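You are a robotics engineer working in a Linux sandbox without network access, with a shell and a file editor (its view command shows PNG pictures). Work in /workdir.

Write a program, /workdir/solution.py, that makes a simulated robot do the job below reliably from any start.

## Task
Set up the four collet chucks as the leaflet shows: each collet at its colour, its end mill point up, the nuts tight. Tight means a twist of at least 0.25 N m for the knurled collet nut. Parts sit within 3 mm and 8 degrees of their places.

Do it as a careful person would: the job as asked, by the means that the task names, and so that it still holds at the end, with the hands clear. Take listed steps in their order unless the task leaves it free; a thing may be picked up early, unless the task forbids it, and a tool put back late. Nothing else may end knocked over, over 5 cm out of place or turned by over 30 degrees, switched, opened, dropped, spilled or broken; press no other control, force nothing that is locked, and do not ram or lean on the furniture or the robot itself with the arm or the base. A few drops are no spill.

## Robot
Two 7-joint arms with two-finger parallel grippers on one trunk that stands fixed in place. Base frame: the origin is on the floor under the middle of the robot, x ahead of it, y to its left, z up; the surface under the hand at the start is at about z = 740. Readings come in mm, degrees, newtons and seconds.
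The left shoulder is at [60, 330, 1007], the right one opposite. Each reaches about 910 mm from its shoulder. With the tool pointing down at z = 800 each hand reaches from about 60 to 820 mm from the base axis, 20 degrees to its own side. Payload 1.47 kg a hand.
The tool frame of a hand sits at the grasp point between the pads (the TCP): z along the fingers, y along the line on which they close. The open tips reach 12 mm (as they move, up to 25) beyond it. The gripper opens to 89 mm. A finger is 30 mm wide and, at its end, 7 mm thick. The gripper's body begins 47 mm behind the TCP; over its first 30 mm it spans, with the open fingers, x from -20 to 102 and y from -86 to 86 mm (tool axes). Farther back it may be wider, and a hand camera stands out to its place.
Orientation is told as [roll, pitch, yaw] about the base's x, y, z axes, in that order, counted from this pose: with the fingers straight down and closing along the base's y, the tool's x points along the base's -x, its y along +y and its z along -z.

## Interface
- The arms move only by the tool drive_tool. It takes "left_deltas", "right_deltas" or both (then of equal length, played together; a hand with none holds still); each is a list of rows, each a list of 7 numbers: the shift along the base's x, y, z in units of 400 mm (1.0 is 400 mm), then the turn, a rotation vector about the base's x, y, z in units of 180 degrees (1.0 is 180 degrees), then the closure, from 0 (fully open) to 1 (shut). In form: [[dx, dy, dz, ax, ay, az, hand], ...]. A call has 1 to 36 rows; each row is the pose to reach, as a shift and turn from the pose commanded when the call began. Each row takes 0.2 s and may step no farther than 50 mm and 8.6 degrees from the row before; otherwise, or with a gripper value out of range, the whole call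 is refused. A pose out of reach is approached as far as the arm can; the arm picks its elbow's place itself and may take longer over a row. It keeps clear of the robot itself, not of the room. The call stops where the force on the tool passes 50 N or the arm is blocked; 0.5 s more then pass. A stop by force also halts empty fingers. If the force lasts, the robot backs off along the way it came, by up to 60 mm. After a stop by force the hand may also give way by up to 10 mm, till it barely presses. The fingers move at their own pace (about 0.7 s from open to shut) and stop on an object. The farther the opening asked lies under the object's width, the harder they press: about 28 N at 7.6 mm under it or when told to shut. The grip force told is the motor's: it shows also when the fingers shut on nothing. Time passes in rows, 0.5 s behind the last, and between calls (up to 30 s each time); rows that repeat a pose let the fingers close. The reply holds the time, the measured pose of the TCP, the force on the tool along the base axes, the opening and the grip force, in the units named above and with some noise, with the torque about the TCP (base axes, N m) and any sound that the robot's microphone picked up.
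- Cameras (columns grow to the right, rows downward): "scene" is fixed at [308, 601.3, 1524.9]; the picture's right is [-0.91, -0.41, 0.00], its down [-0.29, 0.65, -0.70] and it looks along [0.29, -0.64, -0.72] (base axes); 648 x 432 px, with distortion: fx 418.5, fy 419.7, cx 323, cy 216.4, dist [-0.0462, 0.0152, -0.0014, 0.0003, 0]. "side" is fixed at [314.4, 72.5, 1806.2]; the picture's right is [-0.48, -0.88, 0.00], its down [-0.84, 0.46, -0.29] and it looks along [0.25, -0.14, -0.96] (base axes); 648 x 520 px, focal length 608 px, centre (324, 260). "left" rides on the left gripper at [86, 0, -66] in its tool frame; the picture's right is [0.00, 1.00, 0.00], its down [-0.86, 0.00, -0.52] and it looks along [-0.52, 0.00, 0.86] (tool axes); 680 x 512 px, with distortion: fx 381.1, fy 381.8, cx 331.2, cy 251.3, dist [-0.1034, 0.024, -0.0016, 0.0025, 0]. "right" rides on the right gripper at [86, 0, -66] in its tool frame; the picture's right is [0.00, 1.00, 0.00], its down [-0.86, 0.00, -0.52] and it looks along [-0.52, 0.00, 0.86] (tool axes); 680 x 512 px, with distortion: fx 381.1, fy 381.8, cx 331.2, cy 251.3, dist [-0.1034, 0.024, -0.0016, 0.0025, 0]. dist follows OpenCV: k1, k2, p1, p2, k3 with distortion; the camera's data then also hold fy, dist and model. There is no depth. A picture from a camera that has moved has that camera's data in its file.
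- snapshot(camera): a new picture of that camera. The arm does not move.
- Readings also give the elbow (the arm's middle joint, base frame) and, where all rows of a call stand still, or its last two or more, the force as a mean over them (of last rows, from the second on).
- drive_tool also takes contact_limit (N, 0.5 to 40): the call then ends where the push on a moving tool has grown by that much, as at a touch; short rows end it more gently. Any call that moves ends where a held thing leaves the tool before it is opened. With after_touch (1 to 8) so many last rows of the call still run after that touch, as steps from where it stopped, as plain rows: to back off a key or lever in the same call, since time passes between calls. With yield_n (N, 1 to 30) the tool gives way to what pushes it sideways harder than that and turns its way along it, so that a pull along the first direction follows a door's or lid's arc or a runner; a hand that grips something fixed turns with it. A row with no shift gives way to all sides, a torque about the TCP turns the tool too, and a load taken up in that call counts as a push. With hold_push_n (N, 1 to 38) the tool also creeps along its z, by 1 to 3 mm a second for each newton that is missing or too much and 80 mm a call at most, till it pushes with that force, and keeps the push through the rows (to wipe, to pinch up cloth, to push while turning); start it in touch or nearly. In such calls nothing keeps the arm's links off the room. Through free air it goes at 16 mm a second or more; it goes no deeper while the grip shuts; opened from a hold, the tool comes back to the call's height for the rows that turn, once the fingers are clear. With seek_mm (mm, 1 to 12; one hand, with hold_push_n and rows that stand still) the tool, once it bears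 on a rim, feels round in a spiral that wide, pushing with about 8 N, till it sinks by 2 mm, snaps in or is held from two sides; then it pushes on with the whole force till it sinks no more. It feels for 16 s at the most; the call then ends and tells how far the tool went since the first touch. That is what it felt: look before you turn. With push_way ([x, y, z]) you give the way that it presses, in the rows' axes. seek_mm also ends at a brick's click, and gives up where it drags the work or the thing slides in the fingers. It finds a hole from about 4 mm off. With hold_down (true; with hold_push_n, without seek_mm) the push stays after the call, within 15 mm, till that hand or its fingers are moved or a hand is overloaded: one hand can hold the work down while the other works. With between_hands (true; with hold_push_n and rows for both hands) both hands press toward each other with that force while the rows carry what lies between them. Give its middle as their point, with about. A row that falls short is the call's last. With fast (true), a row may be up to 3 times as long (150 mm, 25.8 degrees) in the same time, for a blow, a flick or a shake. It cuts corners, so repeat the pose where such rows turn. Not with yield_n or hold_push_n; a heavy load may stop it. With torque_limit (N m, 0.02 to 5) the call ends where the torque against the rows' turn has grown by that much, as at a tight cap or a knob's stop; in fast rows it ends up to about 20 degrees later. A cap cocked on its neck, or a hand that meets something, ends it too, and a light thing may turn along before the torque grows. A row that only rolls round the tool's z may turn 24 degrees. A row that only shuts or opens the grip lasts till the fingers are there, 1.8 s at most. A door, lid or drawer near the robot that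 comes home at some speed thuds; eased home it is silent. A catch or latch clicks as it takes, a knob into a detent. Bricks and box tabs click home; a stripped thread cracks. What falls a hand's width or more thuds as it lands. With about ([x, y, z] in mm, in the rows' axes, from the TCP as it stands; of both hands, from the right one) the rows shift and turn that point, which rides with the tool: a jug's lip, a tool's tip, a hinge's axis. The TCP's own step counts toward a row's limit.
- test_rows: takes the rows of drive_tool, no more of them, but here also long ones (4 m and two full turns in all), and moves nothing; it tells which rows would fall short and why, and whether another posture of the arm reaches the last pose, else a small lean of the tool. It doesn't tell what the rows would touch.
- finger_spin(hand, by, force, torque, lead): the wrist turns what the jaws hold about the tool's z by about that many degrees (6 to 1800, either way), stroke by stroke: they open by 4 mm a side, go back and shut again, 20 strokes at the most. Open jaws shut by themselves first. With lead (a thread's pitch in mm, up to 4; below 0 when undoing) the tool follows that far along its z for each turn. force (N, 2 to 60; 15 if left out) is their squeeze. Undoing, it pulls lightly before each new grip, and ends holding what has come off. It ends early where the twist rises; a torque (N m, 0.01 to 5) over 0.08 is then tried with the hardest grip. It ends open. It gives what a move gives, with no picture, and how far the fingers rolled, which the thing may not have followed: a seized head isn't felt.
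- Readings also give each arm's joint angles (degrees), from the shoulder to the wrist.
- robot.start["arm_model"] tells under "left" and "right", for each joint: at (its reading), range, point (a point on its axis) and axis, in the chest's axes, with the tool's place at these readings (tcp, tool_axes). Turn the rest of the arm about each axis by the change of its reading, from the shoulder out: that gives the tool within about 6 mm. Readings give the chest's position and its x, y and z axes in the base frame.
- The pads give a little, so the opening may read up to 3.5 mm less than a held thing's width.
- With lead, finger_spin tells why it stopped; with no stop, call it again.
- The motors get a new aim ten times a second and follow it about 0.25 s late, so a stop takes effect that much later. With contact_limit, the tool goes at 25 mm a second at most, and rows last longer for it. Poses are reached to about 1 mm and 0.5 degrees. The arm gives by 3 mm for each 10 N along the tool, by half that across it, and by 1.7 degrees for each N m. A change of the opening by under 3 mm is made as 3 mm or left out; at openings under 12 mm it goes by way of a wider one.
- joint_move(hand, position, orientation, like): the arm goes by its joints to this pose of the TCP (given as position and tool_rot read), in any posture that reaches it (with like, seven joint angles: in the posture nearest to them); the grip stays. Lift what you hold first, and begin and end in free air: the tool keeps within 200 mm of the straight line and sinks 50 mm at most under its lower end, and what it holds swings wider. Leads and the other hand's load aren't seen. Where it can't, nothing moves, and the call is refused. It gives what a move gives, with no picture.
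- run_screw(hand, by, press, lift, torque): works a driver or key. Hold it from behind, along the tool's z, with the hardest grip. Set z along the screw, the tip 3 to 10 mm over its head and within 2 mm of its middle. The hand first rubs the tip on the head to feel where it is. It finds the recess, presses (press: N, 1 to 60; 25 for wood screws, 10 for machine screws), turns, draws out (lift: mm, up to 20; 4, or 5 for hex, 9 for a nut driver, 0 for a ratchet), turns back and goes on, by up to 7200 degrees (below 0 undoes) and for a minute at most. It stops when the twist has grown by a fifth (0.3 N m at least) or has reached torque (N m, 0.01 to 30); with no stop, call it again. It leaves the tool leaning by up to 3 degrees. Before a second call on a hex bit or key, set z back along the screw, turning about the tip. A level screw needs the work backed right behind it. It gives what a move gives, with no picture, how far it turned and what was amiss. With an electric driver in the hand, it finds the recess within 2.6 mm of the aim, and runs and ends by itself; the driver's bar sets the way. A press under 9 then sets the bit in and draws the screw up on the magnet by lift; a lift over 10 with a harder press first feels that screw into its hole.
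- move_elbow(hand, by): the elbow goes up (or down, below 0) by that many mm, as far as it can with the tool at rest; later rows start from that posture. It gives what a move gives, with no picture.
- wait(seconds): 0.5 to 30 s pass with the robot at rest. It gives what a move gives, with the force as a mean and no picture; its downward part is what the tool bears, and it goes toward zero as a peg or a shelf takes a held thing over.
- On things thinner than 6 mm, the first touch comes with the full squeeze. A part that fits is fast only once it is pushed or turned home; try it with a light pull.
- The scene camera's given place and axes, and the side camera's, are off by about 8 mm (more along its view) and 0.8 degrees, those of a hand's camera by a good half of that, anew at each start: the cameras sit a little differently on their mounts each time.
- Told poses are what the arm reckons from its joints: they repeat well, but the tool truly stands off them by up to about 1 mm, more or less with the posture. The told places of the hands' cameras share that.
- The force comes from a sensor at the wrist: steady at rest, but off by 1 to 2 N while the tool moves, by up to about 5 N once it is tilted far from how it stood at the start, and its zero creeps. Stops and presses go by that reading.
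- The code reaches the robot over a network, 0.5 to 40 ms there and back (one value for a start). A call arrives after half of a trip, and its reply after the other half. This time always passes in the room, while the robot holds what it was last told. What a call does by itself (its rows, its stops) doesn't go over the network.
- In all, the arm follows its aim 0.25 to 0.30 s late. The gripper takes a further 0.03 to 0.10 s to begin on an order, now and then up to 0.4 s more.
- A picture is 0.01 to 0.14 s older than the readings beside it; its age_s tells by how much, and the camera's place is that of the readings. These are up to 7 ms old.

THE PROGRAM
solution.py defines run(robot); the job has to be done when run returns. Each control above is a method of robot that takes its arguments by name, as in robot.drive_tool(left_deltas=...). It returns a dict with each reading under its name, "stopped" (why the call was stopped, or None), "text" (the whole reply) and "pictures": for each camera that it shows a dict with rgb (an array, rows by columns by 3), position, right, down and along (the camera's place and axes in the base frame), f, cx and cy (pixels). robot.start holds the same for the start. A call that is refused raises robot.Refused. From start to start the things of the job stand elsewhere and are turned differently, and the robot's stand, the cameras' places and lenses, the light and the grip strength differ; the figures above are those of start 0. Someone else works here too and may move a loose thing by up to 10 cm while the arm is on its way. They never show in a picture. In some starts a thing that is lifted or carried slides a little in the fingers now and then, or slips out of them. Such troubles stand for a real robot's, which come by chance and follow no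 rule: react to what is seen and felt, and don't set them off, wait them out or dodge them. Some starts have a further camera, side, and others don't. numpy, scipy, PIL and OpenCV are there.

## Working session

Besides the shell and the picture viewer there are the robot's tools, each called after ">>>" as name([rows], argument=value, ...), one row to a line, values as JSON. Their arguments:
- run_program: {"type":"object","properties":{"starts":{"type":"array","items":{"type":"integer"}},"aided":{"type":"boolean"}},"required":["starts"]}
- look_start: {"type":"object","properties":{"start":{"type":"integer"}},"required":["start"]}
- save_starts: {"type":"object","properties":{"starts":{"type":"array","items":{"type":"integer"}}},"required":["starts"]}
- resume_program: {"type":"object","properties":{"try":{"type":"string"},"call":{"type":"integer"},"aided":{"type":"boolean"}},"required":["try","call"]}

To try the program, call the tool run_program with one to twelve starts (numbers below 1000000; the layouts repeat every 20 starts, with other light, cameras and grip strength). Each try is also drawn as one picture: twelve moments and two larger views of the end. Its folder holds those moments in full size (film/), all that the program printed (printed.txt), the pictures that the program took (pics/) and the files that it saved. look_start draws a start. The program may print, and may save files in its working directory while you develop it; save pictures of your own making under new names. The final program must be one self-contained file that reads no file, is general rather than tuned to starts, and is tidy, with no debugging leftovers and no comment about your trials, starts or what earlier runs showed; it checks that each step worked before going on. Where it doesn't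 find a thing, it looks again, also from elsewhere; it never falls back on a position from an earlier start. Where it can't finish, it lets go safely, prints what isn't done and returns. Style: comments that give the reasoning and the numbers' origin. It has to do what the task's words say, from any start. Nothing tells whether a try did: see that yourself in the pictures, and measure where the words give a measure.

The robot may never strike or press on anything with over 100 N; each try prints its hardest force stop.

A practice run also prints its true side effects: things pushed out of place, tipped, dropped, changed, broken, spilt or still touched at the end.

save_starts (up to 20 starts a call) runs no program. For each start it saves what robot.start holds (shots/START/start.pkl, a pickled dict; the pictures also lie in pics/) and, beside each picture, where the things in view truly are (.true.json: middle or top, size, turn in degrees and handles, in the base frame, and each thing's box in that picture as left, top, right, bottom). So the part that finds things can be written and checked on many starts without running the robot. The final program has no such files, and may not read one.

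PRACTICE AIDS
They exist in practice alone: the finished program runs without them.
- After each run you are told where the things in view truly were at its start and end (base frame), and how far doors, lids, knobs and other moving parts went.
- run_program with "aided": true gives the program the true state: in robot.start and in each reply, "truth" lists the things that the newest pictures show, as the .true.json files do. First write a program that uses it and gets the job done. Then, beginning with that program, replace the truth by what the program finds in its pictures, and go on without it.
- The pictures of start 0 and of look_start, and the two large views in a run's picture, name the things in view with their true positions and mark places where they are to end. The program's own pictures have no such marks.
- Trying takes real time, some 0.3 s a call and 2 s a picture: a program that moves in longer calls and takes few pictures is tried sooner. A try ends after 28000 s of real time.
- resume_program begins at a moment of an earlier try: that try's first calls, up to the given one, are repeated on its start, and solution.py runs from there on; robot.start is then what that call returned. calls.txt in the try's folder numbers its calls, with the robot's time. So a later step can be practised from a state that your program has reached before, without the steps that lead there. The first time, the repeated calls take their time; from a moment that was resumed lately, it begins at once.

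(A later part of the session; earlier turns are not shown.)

View /workdir/dev/m1.png

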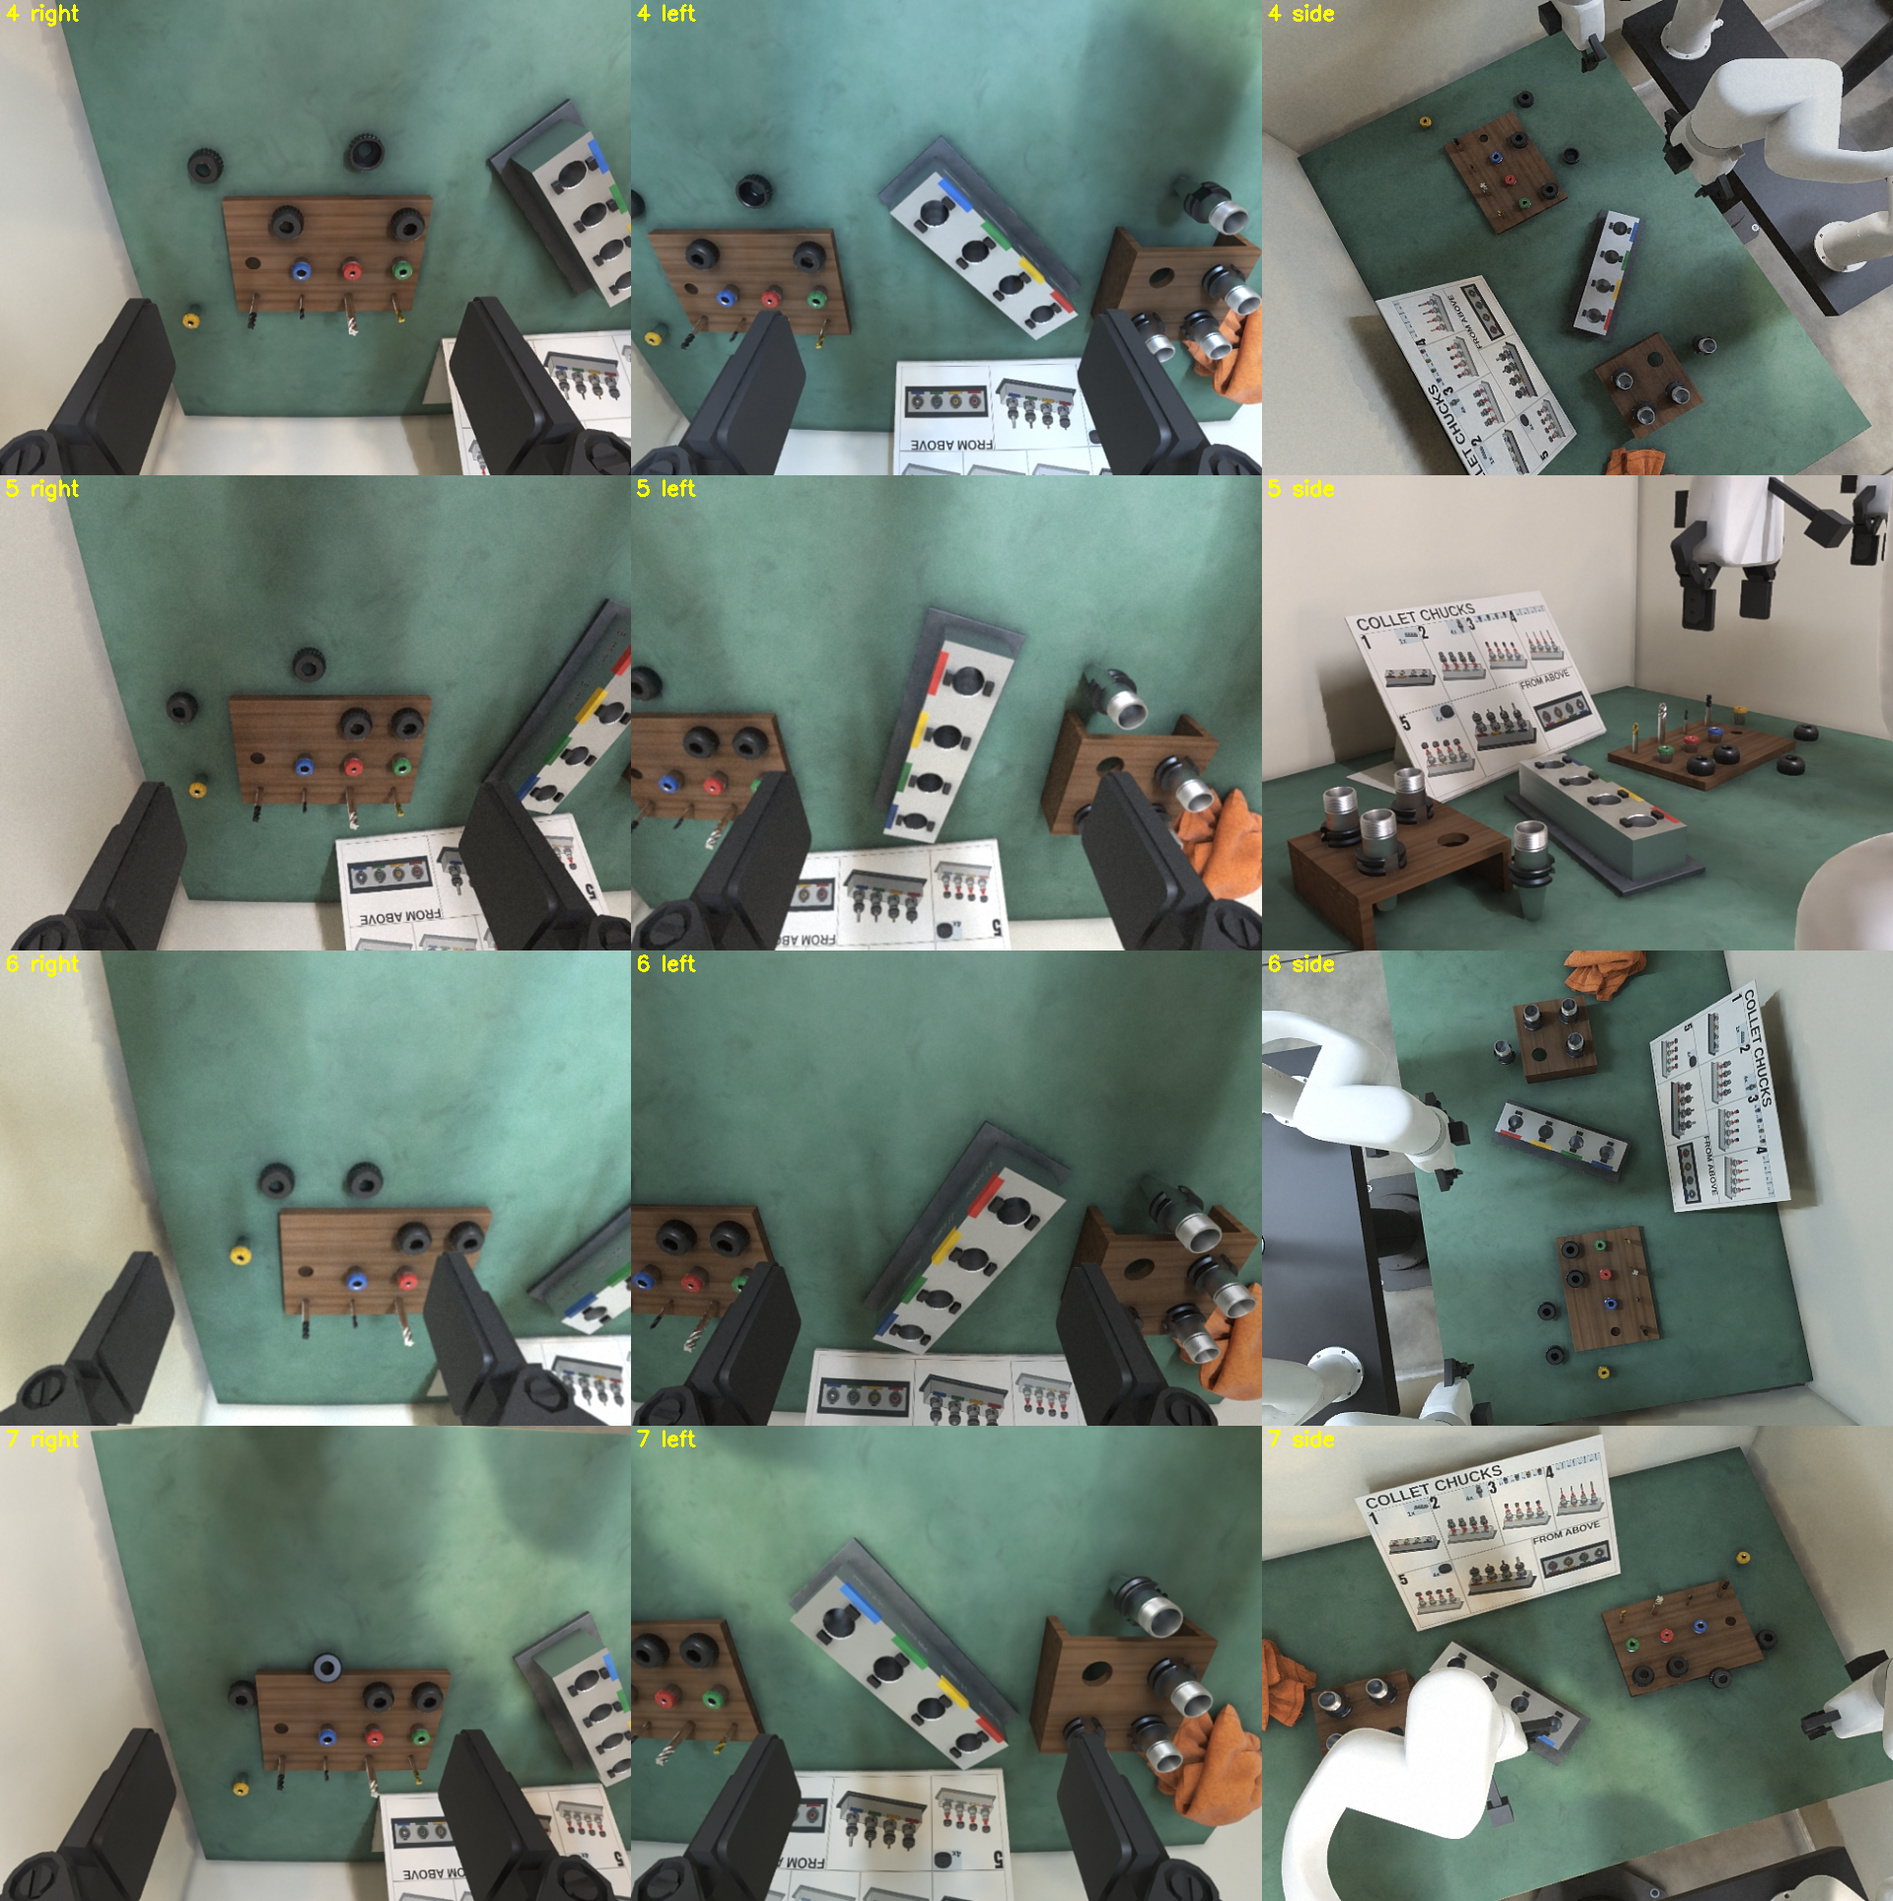

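View /workdir/dev/m2.png

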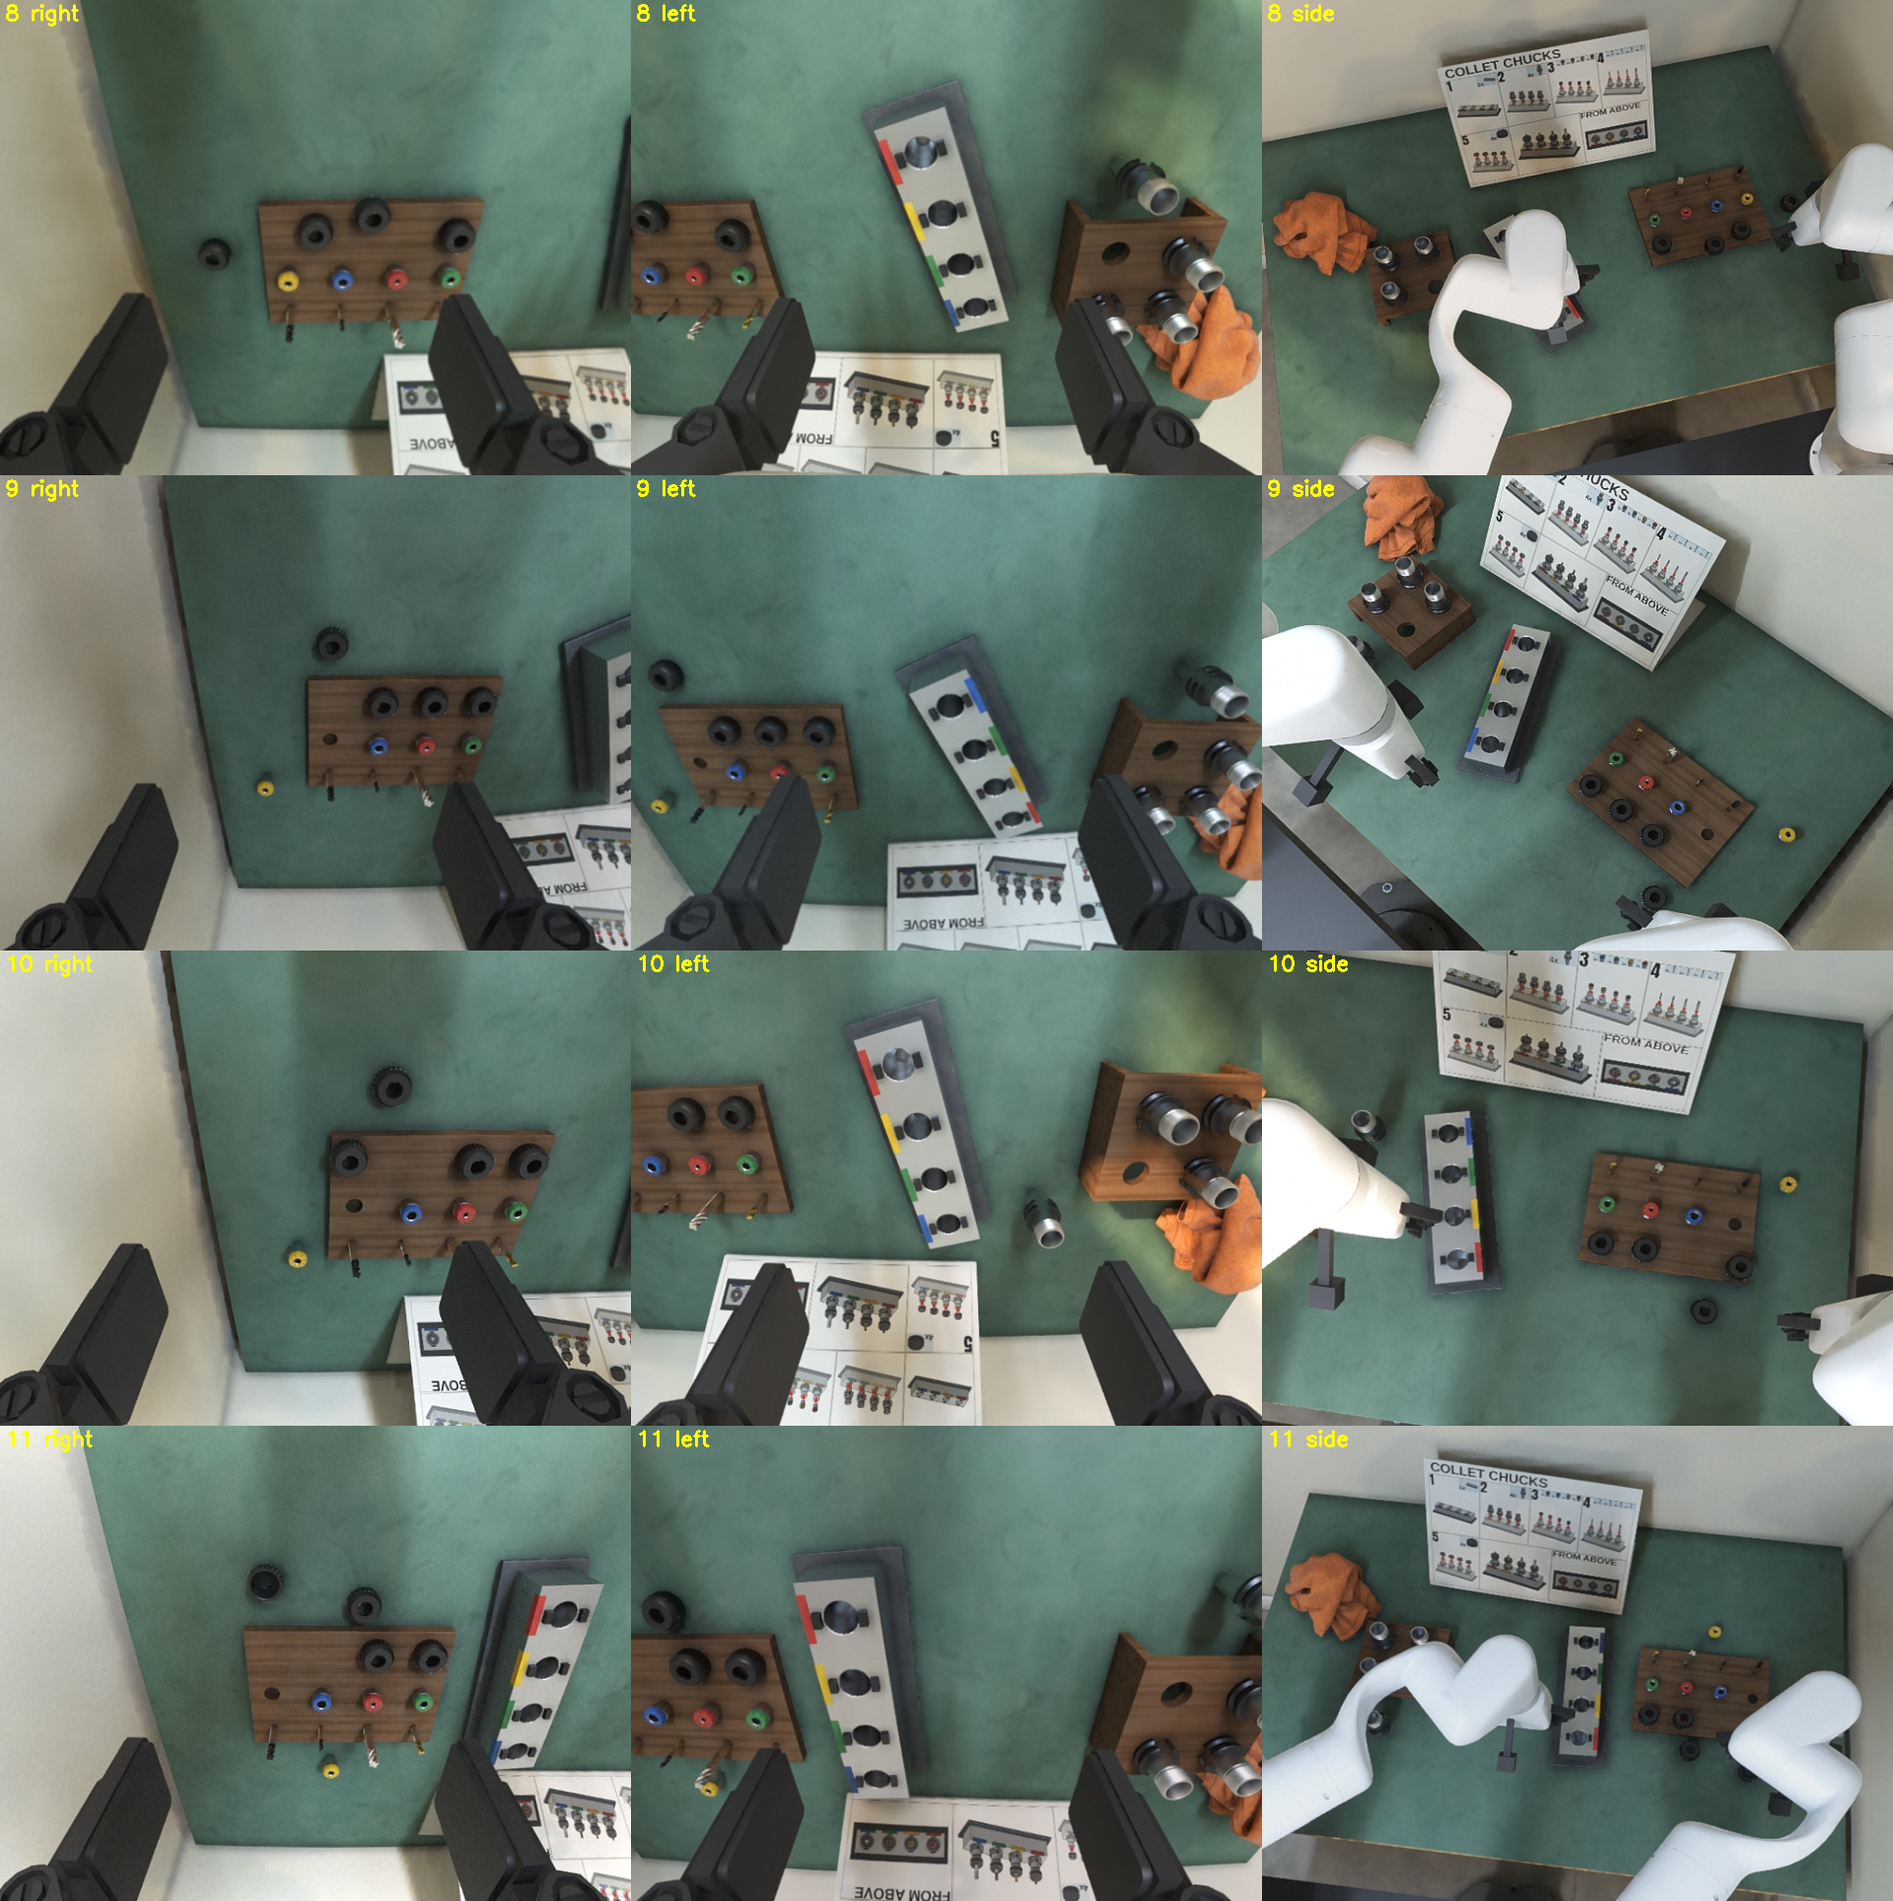

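View /workdir/dev/m3.png

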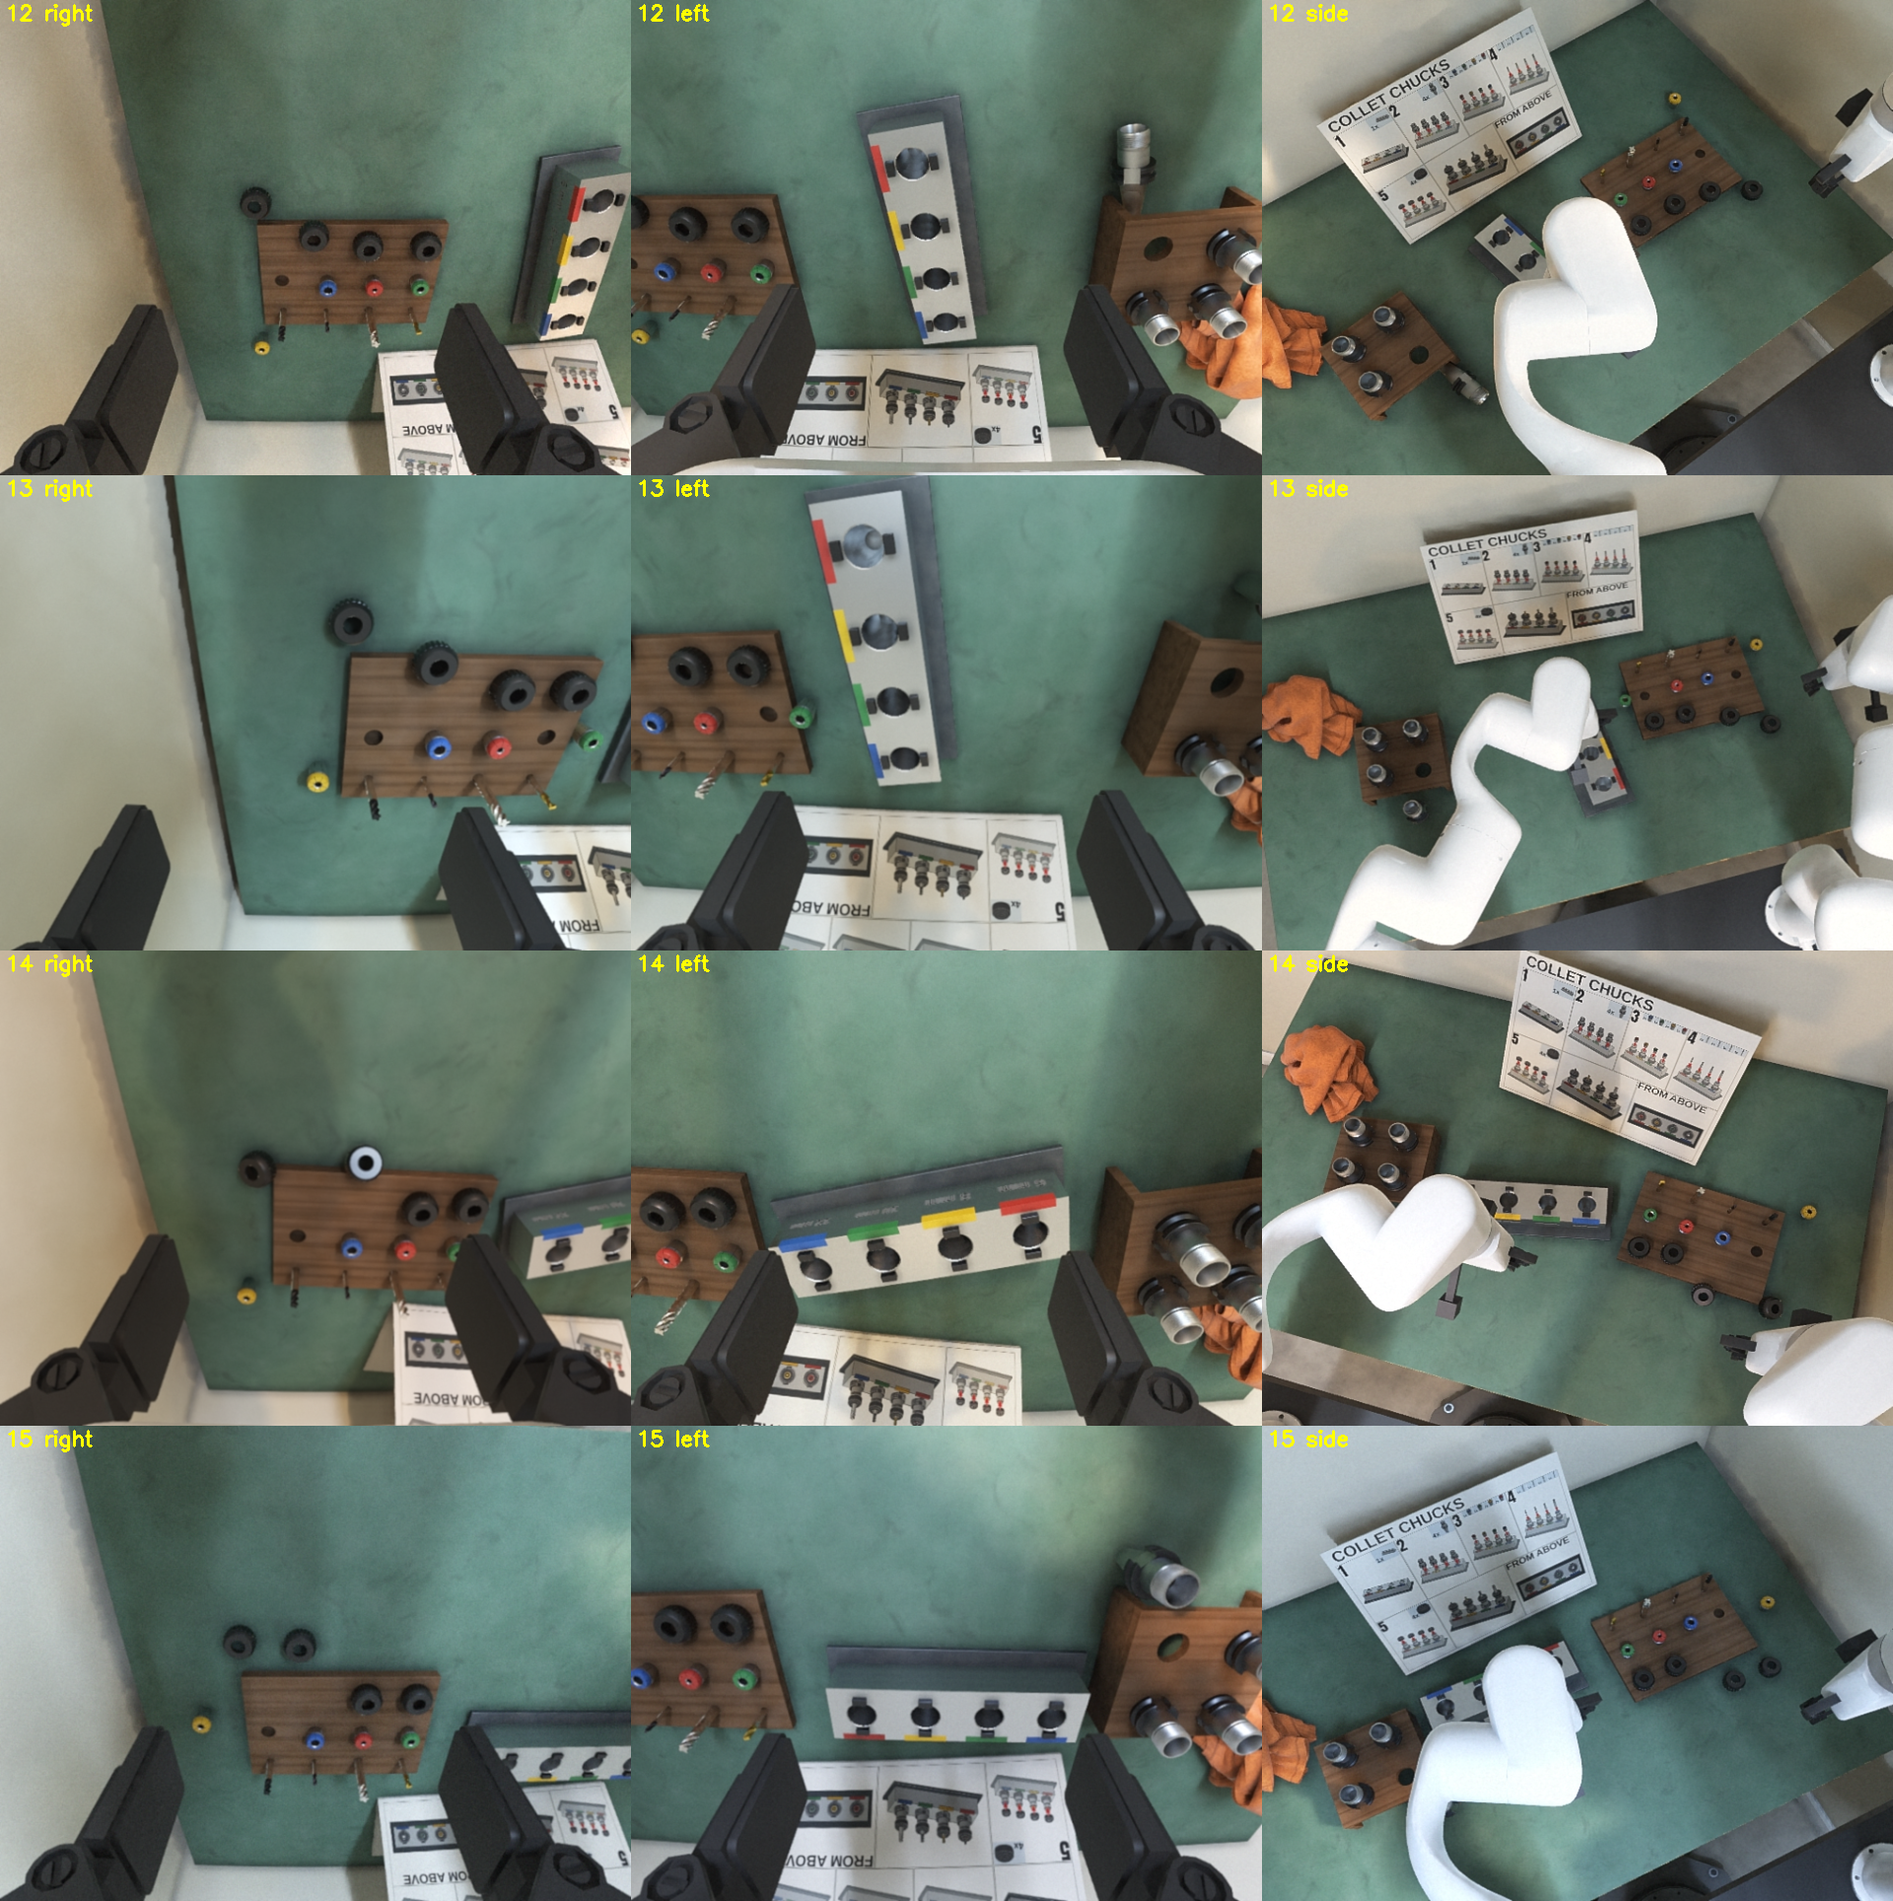

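View /workdir/dev/m4.png

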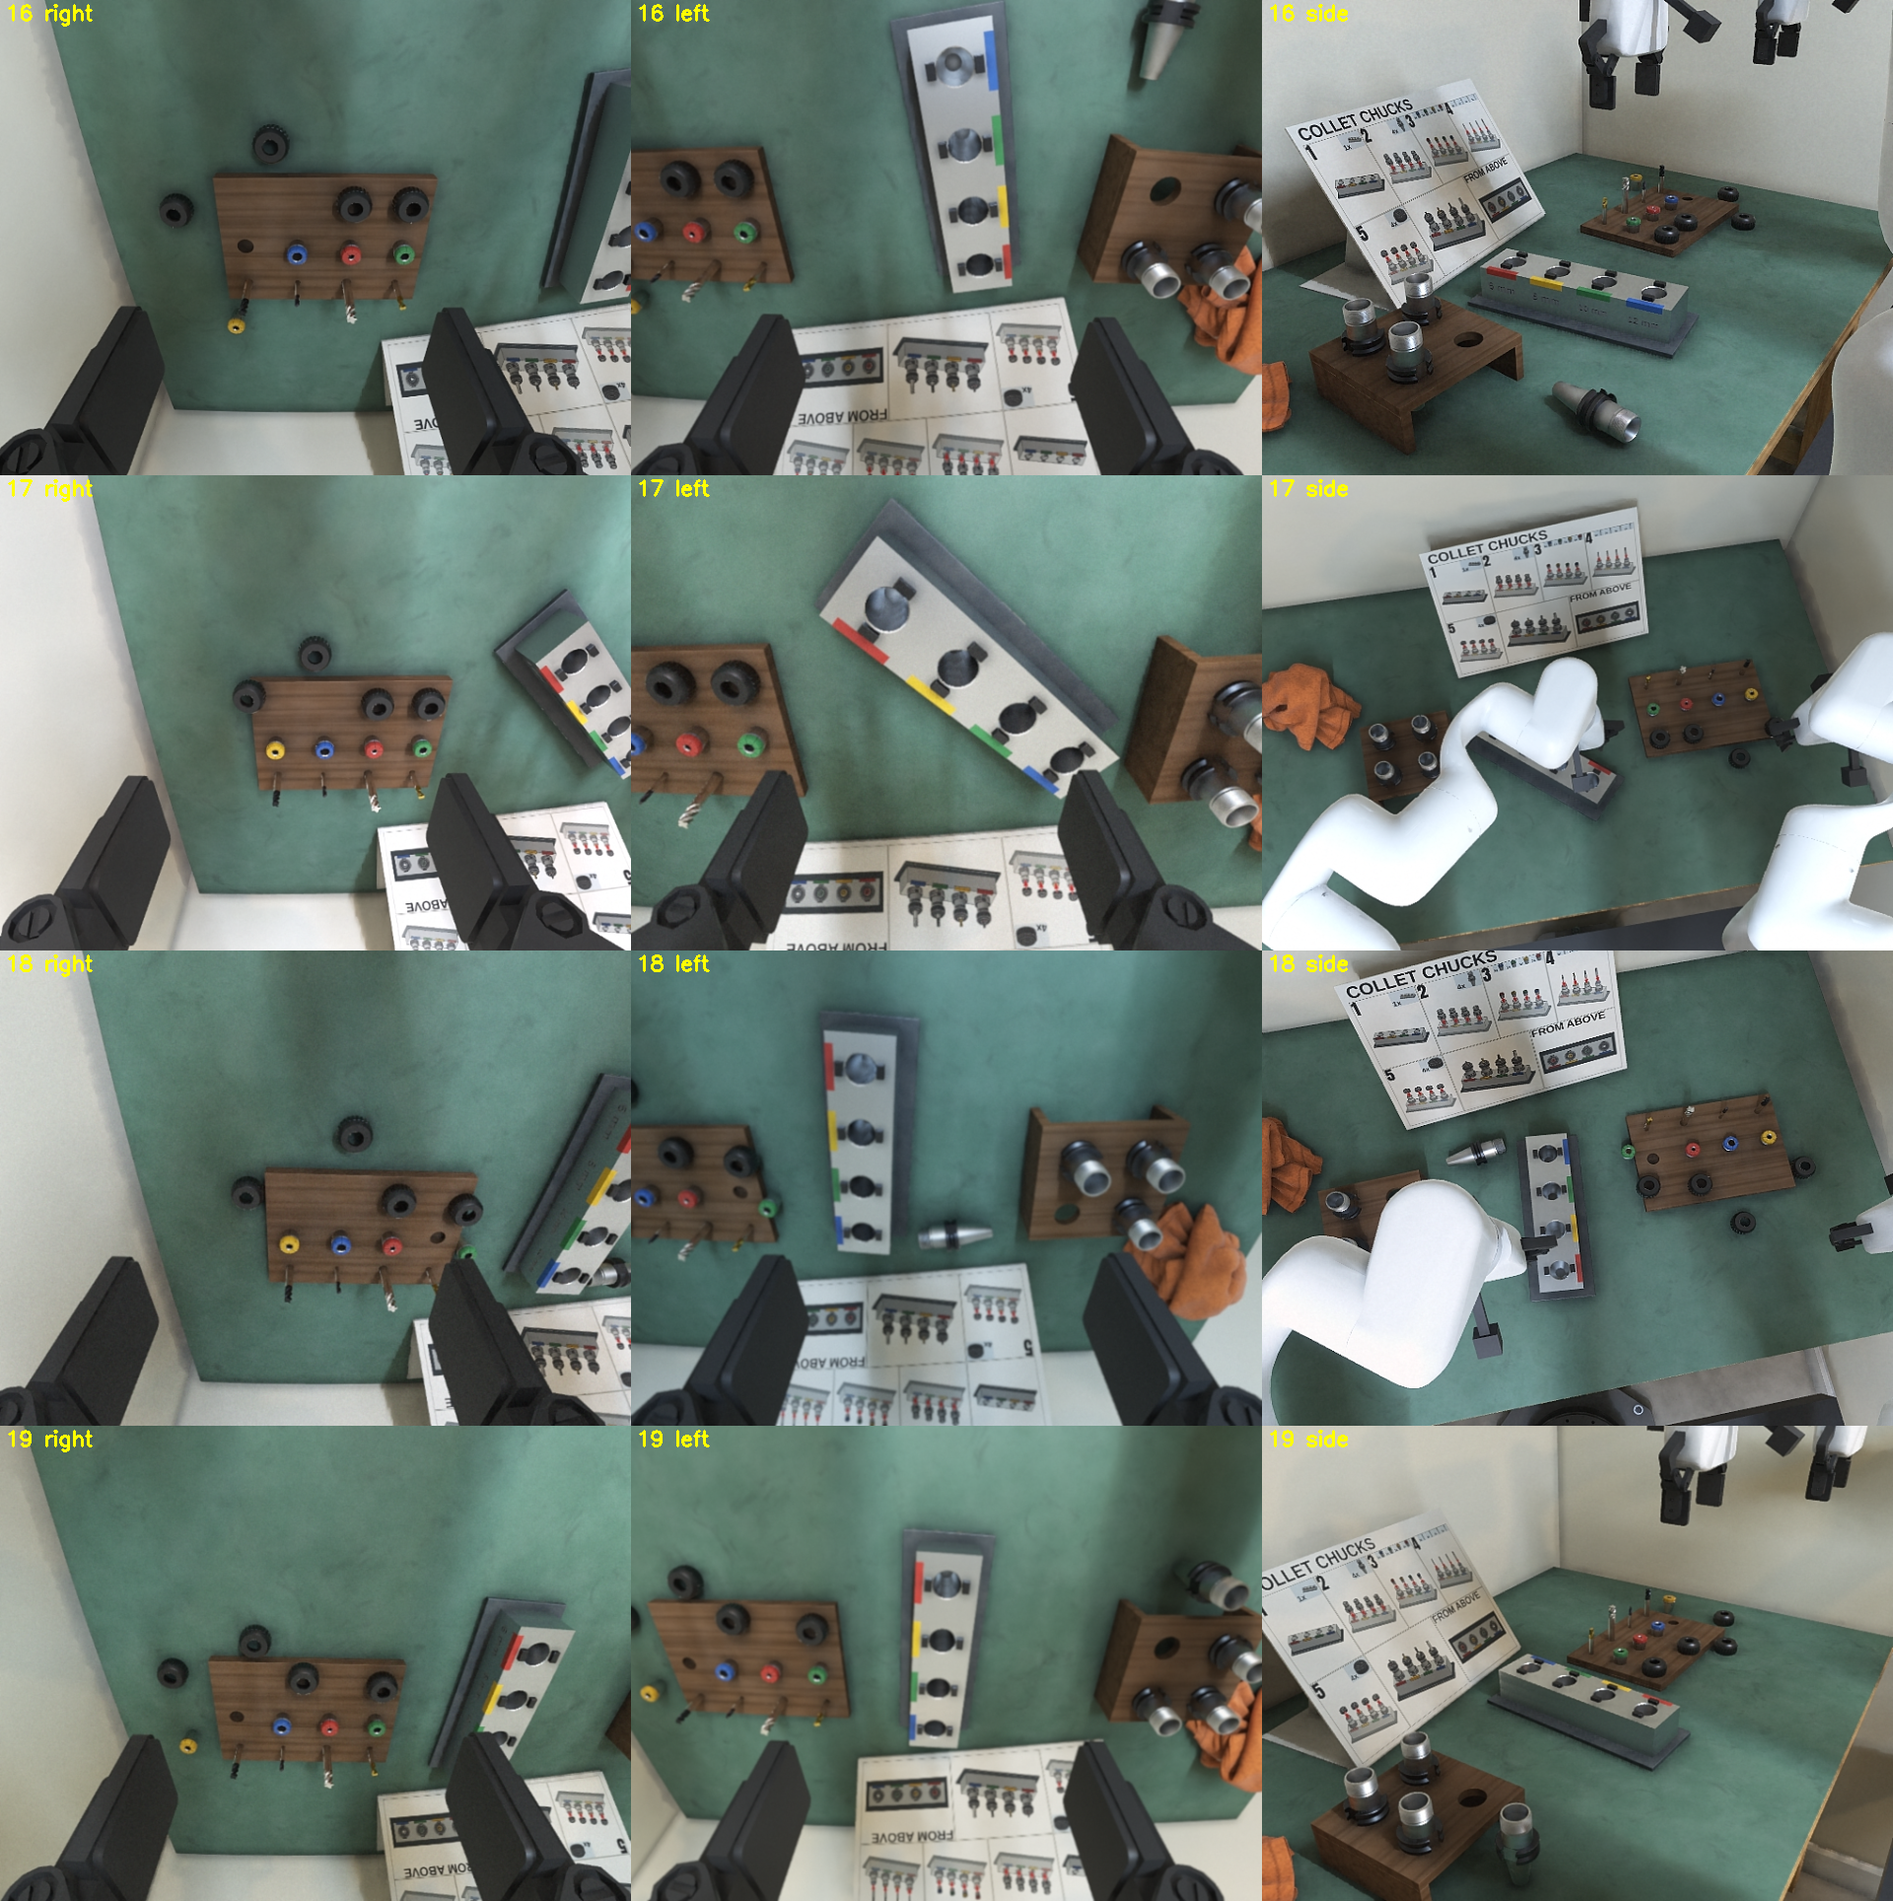

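```bash
cd /workdir; cat > dev/base0.py <<'E'
import numpy as np, cv2, pickle, time
from scipy.spatial.transform import Rotation as Rot
R0=np.diag([-1.,1.,-1.])
CAM_P=np.array([86.,0,-66]); 
def rz(d): return Rot.from_euler('z',d,degrees=True).as_matrix()
def ry(d): return Rot.from_euler('y',d,degrees=True).as_matrix()
def rx(d): return Rot.from_euler('x',d,degrees=True).as_matrix()
def down(yaw=0,pitch=0): return rz(yaw)@ry(pitch)@R0
class Arm:
    def __init__(s,robot,side):
        s.robot=robot; s.side=side; s.read(robot.start); s.c=max(0,min(1,1-s.w/89.)) if s.w<88 else 0.
    def read(s,r):
        s.r=r
        s.p=np.array(r[s.side+'_position'],float)
        s.R=Rot.from_euler('xyz',r[s.side+'_tool_rot'],degrees=True).as_matrix()@R0
        s.w=r[s.side+'_grip_width']; s.q=np.array(r[s.side+'_joint angles']); s.F=np.array(r[s.side+'_force']); s.M=np.array(r[s.side+'_moment'])
    def rows(s,rows,**kw):
        t=time.time()
        r=s.robot.drive_tool(**{s.side+'_deltas':[list(map(float,x)) for x in rows]},**kw)
        s.read(r); s.dt=time.time()-t
        return r
    def move(s,p=None,R=None,c=None,step=45,astep=8,hold=0,**kw):
        p=s.p if p is None else np.array(p,float); R=s.R if R is None else R
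        if c is not None: s.c=c
        d=p-s.p; rv=Rot.from_matrix(R@s.R.T).as_rotvec(degrees=True)
        n=int(max(1,np.ceil(np.linalg.norm(d)/step),np.ceil(np.linalg.norm(rv)/astep)))
        if n+hold>36:
            s.move(s.p+d/2,Rot.from_rotvec(rv/2,degrees=True).as_matrix()@s.R,step=step,astep=astep,**kw)
            return s.move(p,R,step=step,astep=astep,hold=hold,**kw)
        rows=[[*(d*i/n/400),*(rv*i/n/180),s.c] for i in range(1,n+1)]
        rows+=[rows[-1]]*hold
        r=s.rows(rows,**kw)
        e=np.linalg.norm(p-s.p); ea=np.degrees(Rot.from_matrix(R@s.R.T).magnitude())
        print(f'{s.side} move to {np.round(p,1)} at {s.p} err {e:.2f} {ea:.2f} stop {r["stopped"]} q {s.q} w {s.w} F {s.F} t {r["clock"]} pics {list(r.get("pictures",{}))} dt {s.dt:.1f}')
        return r
    def snap(s,name=None,cam=None):
        t=time.time()
        r=s.robot.snapshot(camera=cam or s.side); s.read(r)
        pic=dict(r['pictures'][cam or s.side]); pic['tp']=s.p; pic['tR']=s.R; pic['w']=s.w; pic['truth']=r.get('truth')
        if name:
            pickle.dump(pic,open(name+'.pkl','wb')); cv2.imwrite(name+'.png',pic['rgb'][:,:,::-1])
        print('snap',name,round(time.time()-t,1))
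        return pic
    def aim(s,target,dist,yaw,pitch):
        R=down(yaw,pitch); along=R@np.array([-.52,0,.854])
        return np.array(target)-along*dist-R@CAM_P,R
E
cat > dev/ex1.py <<'E'
def run(robot):
    L=Arm(robot,'left'); R=Arm(robot,'right')
    print(robot.start.keys()); print(robot.start.get('truth'))
    # leaflet
    r=L.move(*L.aim([800,40,880],330,0,-25)); print(r['text']); L.snap('leaf0')
    L.move(*L.aim([820,120,920],215,0,-20)); L.snap('leaf1')
    L.move(*L.aim([820,-40,920],215,0,-20)); L.snap('leaf2')
    L.move(*L.aim([770,-40,820],215,0,-20)); L.snap('leaf3')
    L.move(*L.aim([770,120,820],215,0,-20)); L.snap('leaf4')
    L.move([450,50,1000],down())
    L.move(*L.aim([440,25,802],150,0,31)); L.snap('block0')
    L.move(*L.aim([440,25,802],140,0,0)); L.snap('block1')
    L.move([400,200,1000],down())
    L.move(*L.aim([361,219,763],170,0,31)); L.snap('chuck0')
    L.move([400,200,1000],down())
    L.move(*L.aim([520,320,850],150,0,31)); L.snap('chuck1')
    L.move(*L.aim([520,320,835],170,0,-10)); L.snap('chuck2')
    L.move([400,300,1050],down())
    R.move(*R.aim([587,-330,780],160,0,31)); R.snap('collet0')
    R.move(*R.aim([587,-260,780],160,0,31)); R.snap('collet1')
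    R.move(*R.aim([647,-330,800],180,0,-15)); R.snap('mill0')
    R.move([500,-400,950],down())
    R.move(*R.aim([453,-393,762],140,0,0)); R.snap('nut0')
    R.move([500,-400,950],down())
    R.move(*R.aim([720,-456,760],170,-30,-15)); R.snap('collet2')
    R.move([500,-400,1000],down())
E
cat dev/base0.py dev/ex1.py > solution.py
```

```text
(no output)
```

>>> run_program(starts=[16], aided=true)

```text
start 16: the program crashed; ended at 2 s after 2 calls; force stops 0; side effects: none; picture: runs/002_start16/film.png
truly, at the start (base frame, mm): setting block middle [508.0, 36.0, 774.0], turned -171.0 degrees; collet chuck middle [520.0, 320.0, 808.0], turned 87.0 degrees; red collet middle [587.0, -296.0, 763.0], turned 90.0 degrees; six millimetre end mill middle [647.0, -364.0, 774.0], turned 90.0 degrees; collet chuck middle [361.0, 219.0, 763.0], turned 84.0 degrees; yellow collet middle [720.0, -456.0, 757.0], turned -169.0 degrees; eight millimetre end mill middle [647.0, -228.0, 777.0], turned 90.0 degrees; collet chuck middle [600.0, 317.0, 808.0], turned 177.0 degrees; green collet middle [587.0, -228.0, 763.0], turned 90.0 degrees; ten millimetre end mill middle [647.0, -432.0, 782.0], turned 90.0 degrees; collet chuck middle [597.0, 237.0, 808.0], turned 87.0 degrees; blue collet middle [587.0, -364.0, 763.0], turned 90.0 degrees; twelve millimetre end mill middle [647.0, -296.0, 787.0], turned 90.0 degrees; knurled collet nut middle [521.0, -228.0, 767.0], turned 90.0 degrees; knurled collet nut middle [521.0, -296.0, 767.0], turned 90.0 degrees; knurled collet nut middle [453.0, -393.0, 751.0], turned 163.0 degrees
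truly, at the end (base frame, mm): setting block middle [508.0, 36.0, 774.0], turned -171.0 degrees; collet chuck middle [520.0, 320.0, 808.0], turned 87.0 degrees; red collet middle [587.0, -296.0, 763.0], turned 90.0 degrees; six millimetre end mill middle [647.0, -364.0, 774.0], turned 90.0 degrees; collet chuck middle [361.0, 219.0, 763.0], turned 84.0 degrees; yellow collet middle [720.0, -456.0, 757.0], turned -169.0 degrees; eight millimetre end mill middle [647.0, -228.0, 777.0], turned 90.0 degrees; collet chuck middle [600.0, 317.0, 808.0], turned 177.0 degrees; green collet middle [587.0, -228.0, 763.0], turned 90.0 degrees; ten millimetre end mill middle [647.0, -432.0, 782.0], turned 90.0 degrees; collet chuck middle [597.0, 237.0, 808.0], turned 87.0 degrees; blue collet middle [587.0, -364.0, 763.0], turned 90.0 degrees; twelve millimetre end mill middle [647.0, -296.0, 787.0], turned 90.0 degrees; knurled collet nut middle [521.0, -228.0, 767.0], turned 90.0 degrees; knurled collet nut middle [521.0, -296.0, 767.0], turned 90.0 degrees; knurled collet nut middle [453.0, -393.0, 751.0], turned 163.0 degrees
], 'size': [46.0, 43.0, 104.0], 'yaw': 87.0, 'tilt': 0, 'foot_top_z': [756.0, 860.0]}, {'name': 'blue collet', 'centre': [587.0, -364.0, 763.0], 'size': [25.0, 25.0, 34.0], 'yaw': 90.0, 'tilt': 0, 'foot_top_z': [746.0, 780.0]}, {'name': 'twelve millimetre end mill', 'centre': [647.0, -296.0, 787.0], 'size': [12.0, 12.0, 83.0], 'yaw': 90.0, 'tilt': 0, 'foot_top_z': [746.0, 829.0]}, {'name': 'knurled collet nut', 'centre': [521.0, -228.0, 767.0], 'size': [42.0, 42.0, 22.0], 'yaw': 90.0, 'tilt': 0, 'foot_top_z': [756.0, 778.0]}, {'name': 'knurled collet nut', 'centre': [521.0, -296.0, 767.0], 'size': [42.0, 42.0, 22.0], 'yaw': 90.0, 'tilt': 0, 'foot_top_z':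 [756.0, 778.0]}, {'name': 'knurled collet nut', 'centre': [453.0, -393.0, 751.0], 'size': [42.0, 42.0, 22.0], 'yaw': 163.0, 'tilt': 0, 'foot_top_z': [740.0, 762.0]}]
left move to [ 631.2   40.  1039.4] at [ 631.2   39.8 1038.5] err 0.94 0.29 stop None q [  21.7   16.2   10.2   92.6  -20.    51.5 -139.3] w 89.0 F [-0.1  0.1  0.1] t 1.5 pics [] dt 0.8
clock: 1.5
left_position: [631.2, 39.8, 1038.5]
left_tool_rot: [0.2, -24.8, -0.2]
left_force: [-0.1, 0.1, 0.1]
left_moment: [-0.02, 0.0, 0.01]
left_grip_width: 89.0
left_grip_force: 0.0
left_joint angles: [21.7, 16.2, 10.2, 92.6, -20.0, 51.5, -139.3]
left_elbow: [177.9, 273.0, 1274.0]
right_position: [419.9, -358.9, 1074.2]
right_tool_rot: [0.0, 0.0, 0.0]
right_force: [-0.3, 0.2, -0.3]
right_moment: [-0.03, -0.04, 0.0]
right_grip_width: 89.0
right_grip_force: 0.0
right_joint angles: [-59.1, -32.9, 40.5, 120.8, 20.7, 85.6, 154.9]
right_elbow: [25.1, -204.8, 1275.1]
left joints allow a turn about the tool's z of: [40.0, -350.0]
chest position: [-0.1, 0.1, 1007.0]
chest axes: [[1.0, 0.0, 0.0], [0.0, 1.0, 0.0], [0.0, 0.0, 1.0]]
Traceback (most recent call last):
  File "solution.py", line 51, in run
    r=L.move(*L.aim([800,40,880],330,0,-25)); print(r['text']); L.snap('leaf0')
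                                                                ~~~~~~^^^^^^^^^
  File "solution.py", line 38, in snap
    r=s.robot.snapshot(camera=cam or s.side); s.read(r)
                                              ~~~~~~^^^
  File "solution.py", line 14, in read
    s.p=np.array(r[s.side+'_position'],float)
                 ~^^^^^^^^^^^^^^^^^^^^
KeyError: 'left_position'
```

```bash
cd /workdir; sed -i 's/r=s.robot.snapshot(camera=cam or s.side); s.read(r)/r=s.robot.snapshot(camera=cam or s.side)/' dev/base0.py; cat dev/base0.py dev/ex1.py | sed "s/; print(robot.start.get('truth'))//" > solution.py; ls runs/002_start16; cat runs/002_start16/calls.txt; head -c 600 runs/002_start16/printed.txt
```

```text
calls.txt
film
film.png
pics
printed.txt
solution.py
1 1.5 s drive_tool
2 1.5 s snapshot
dict_keys(['stopped', 'text', 'clock', 'left_position', 'left_tool_rot', 'left_force', 'left_moment', 'left_grip_width', 'left_grip_force', 'left_joint angles', 'left_elbow', 'right_position', 'right_tool_rot', 'right_force', 'right_moment', 'right_grip_width', 'right_grip_force', 'right_joint angles', 'right_elbow', 'chest position', 'chest axes', 'truth', 'pictures', 'arm_model'])
[{'name': 'setting block', 'centre': [508.0, 36.0, 774.0], 'size': [304.0, 110.0, 68.0], 'yaw': -171.0, 'tilt': 0, 'foot_top_z': [740.0, 808.0]}, {'name': 'collet chuck', 'centre': [520.0, 320.0, 808.0], 'size': [4
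```

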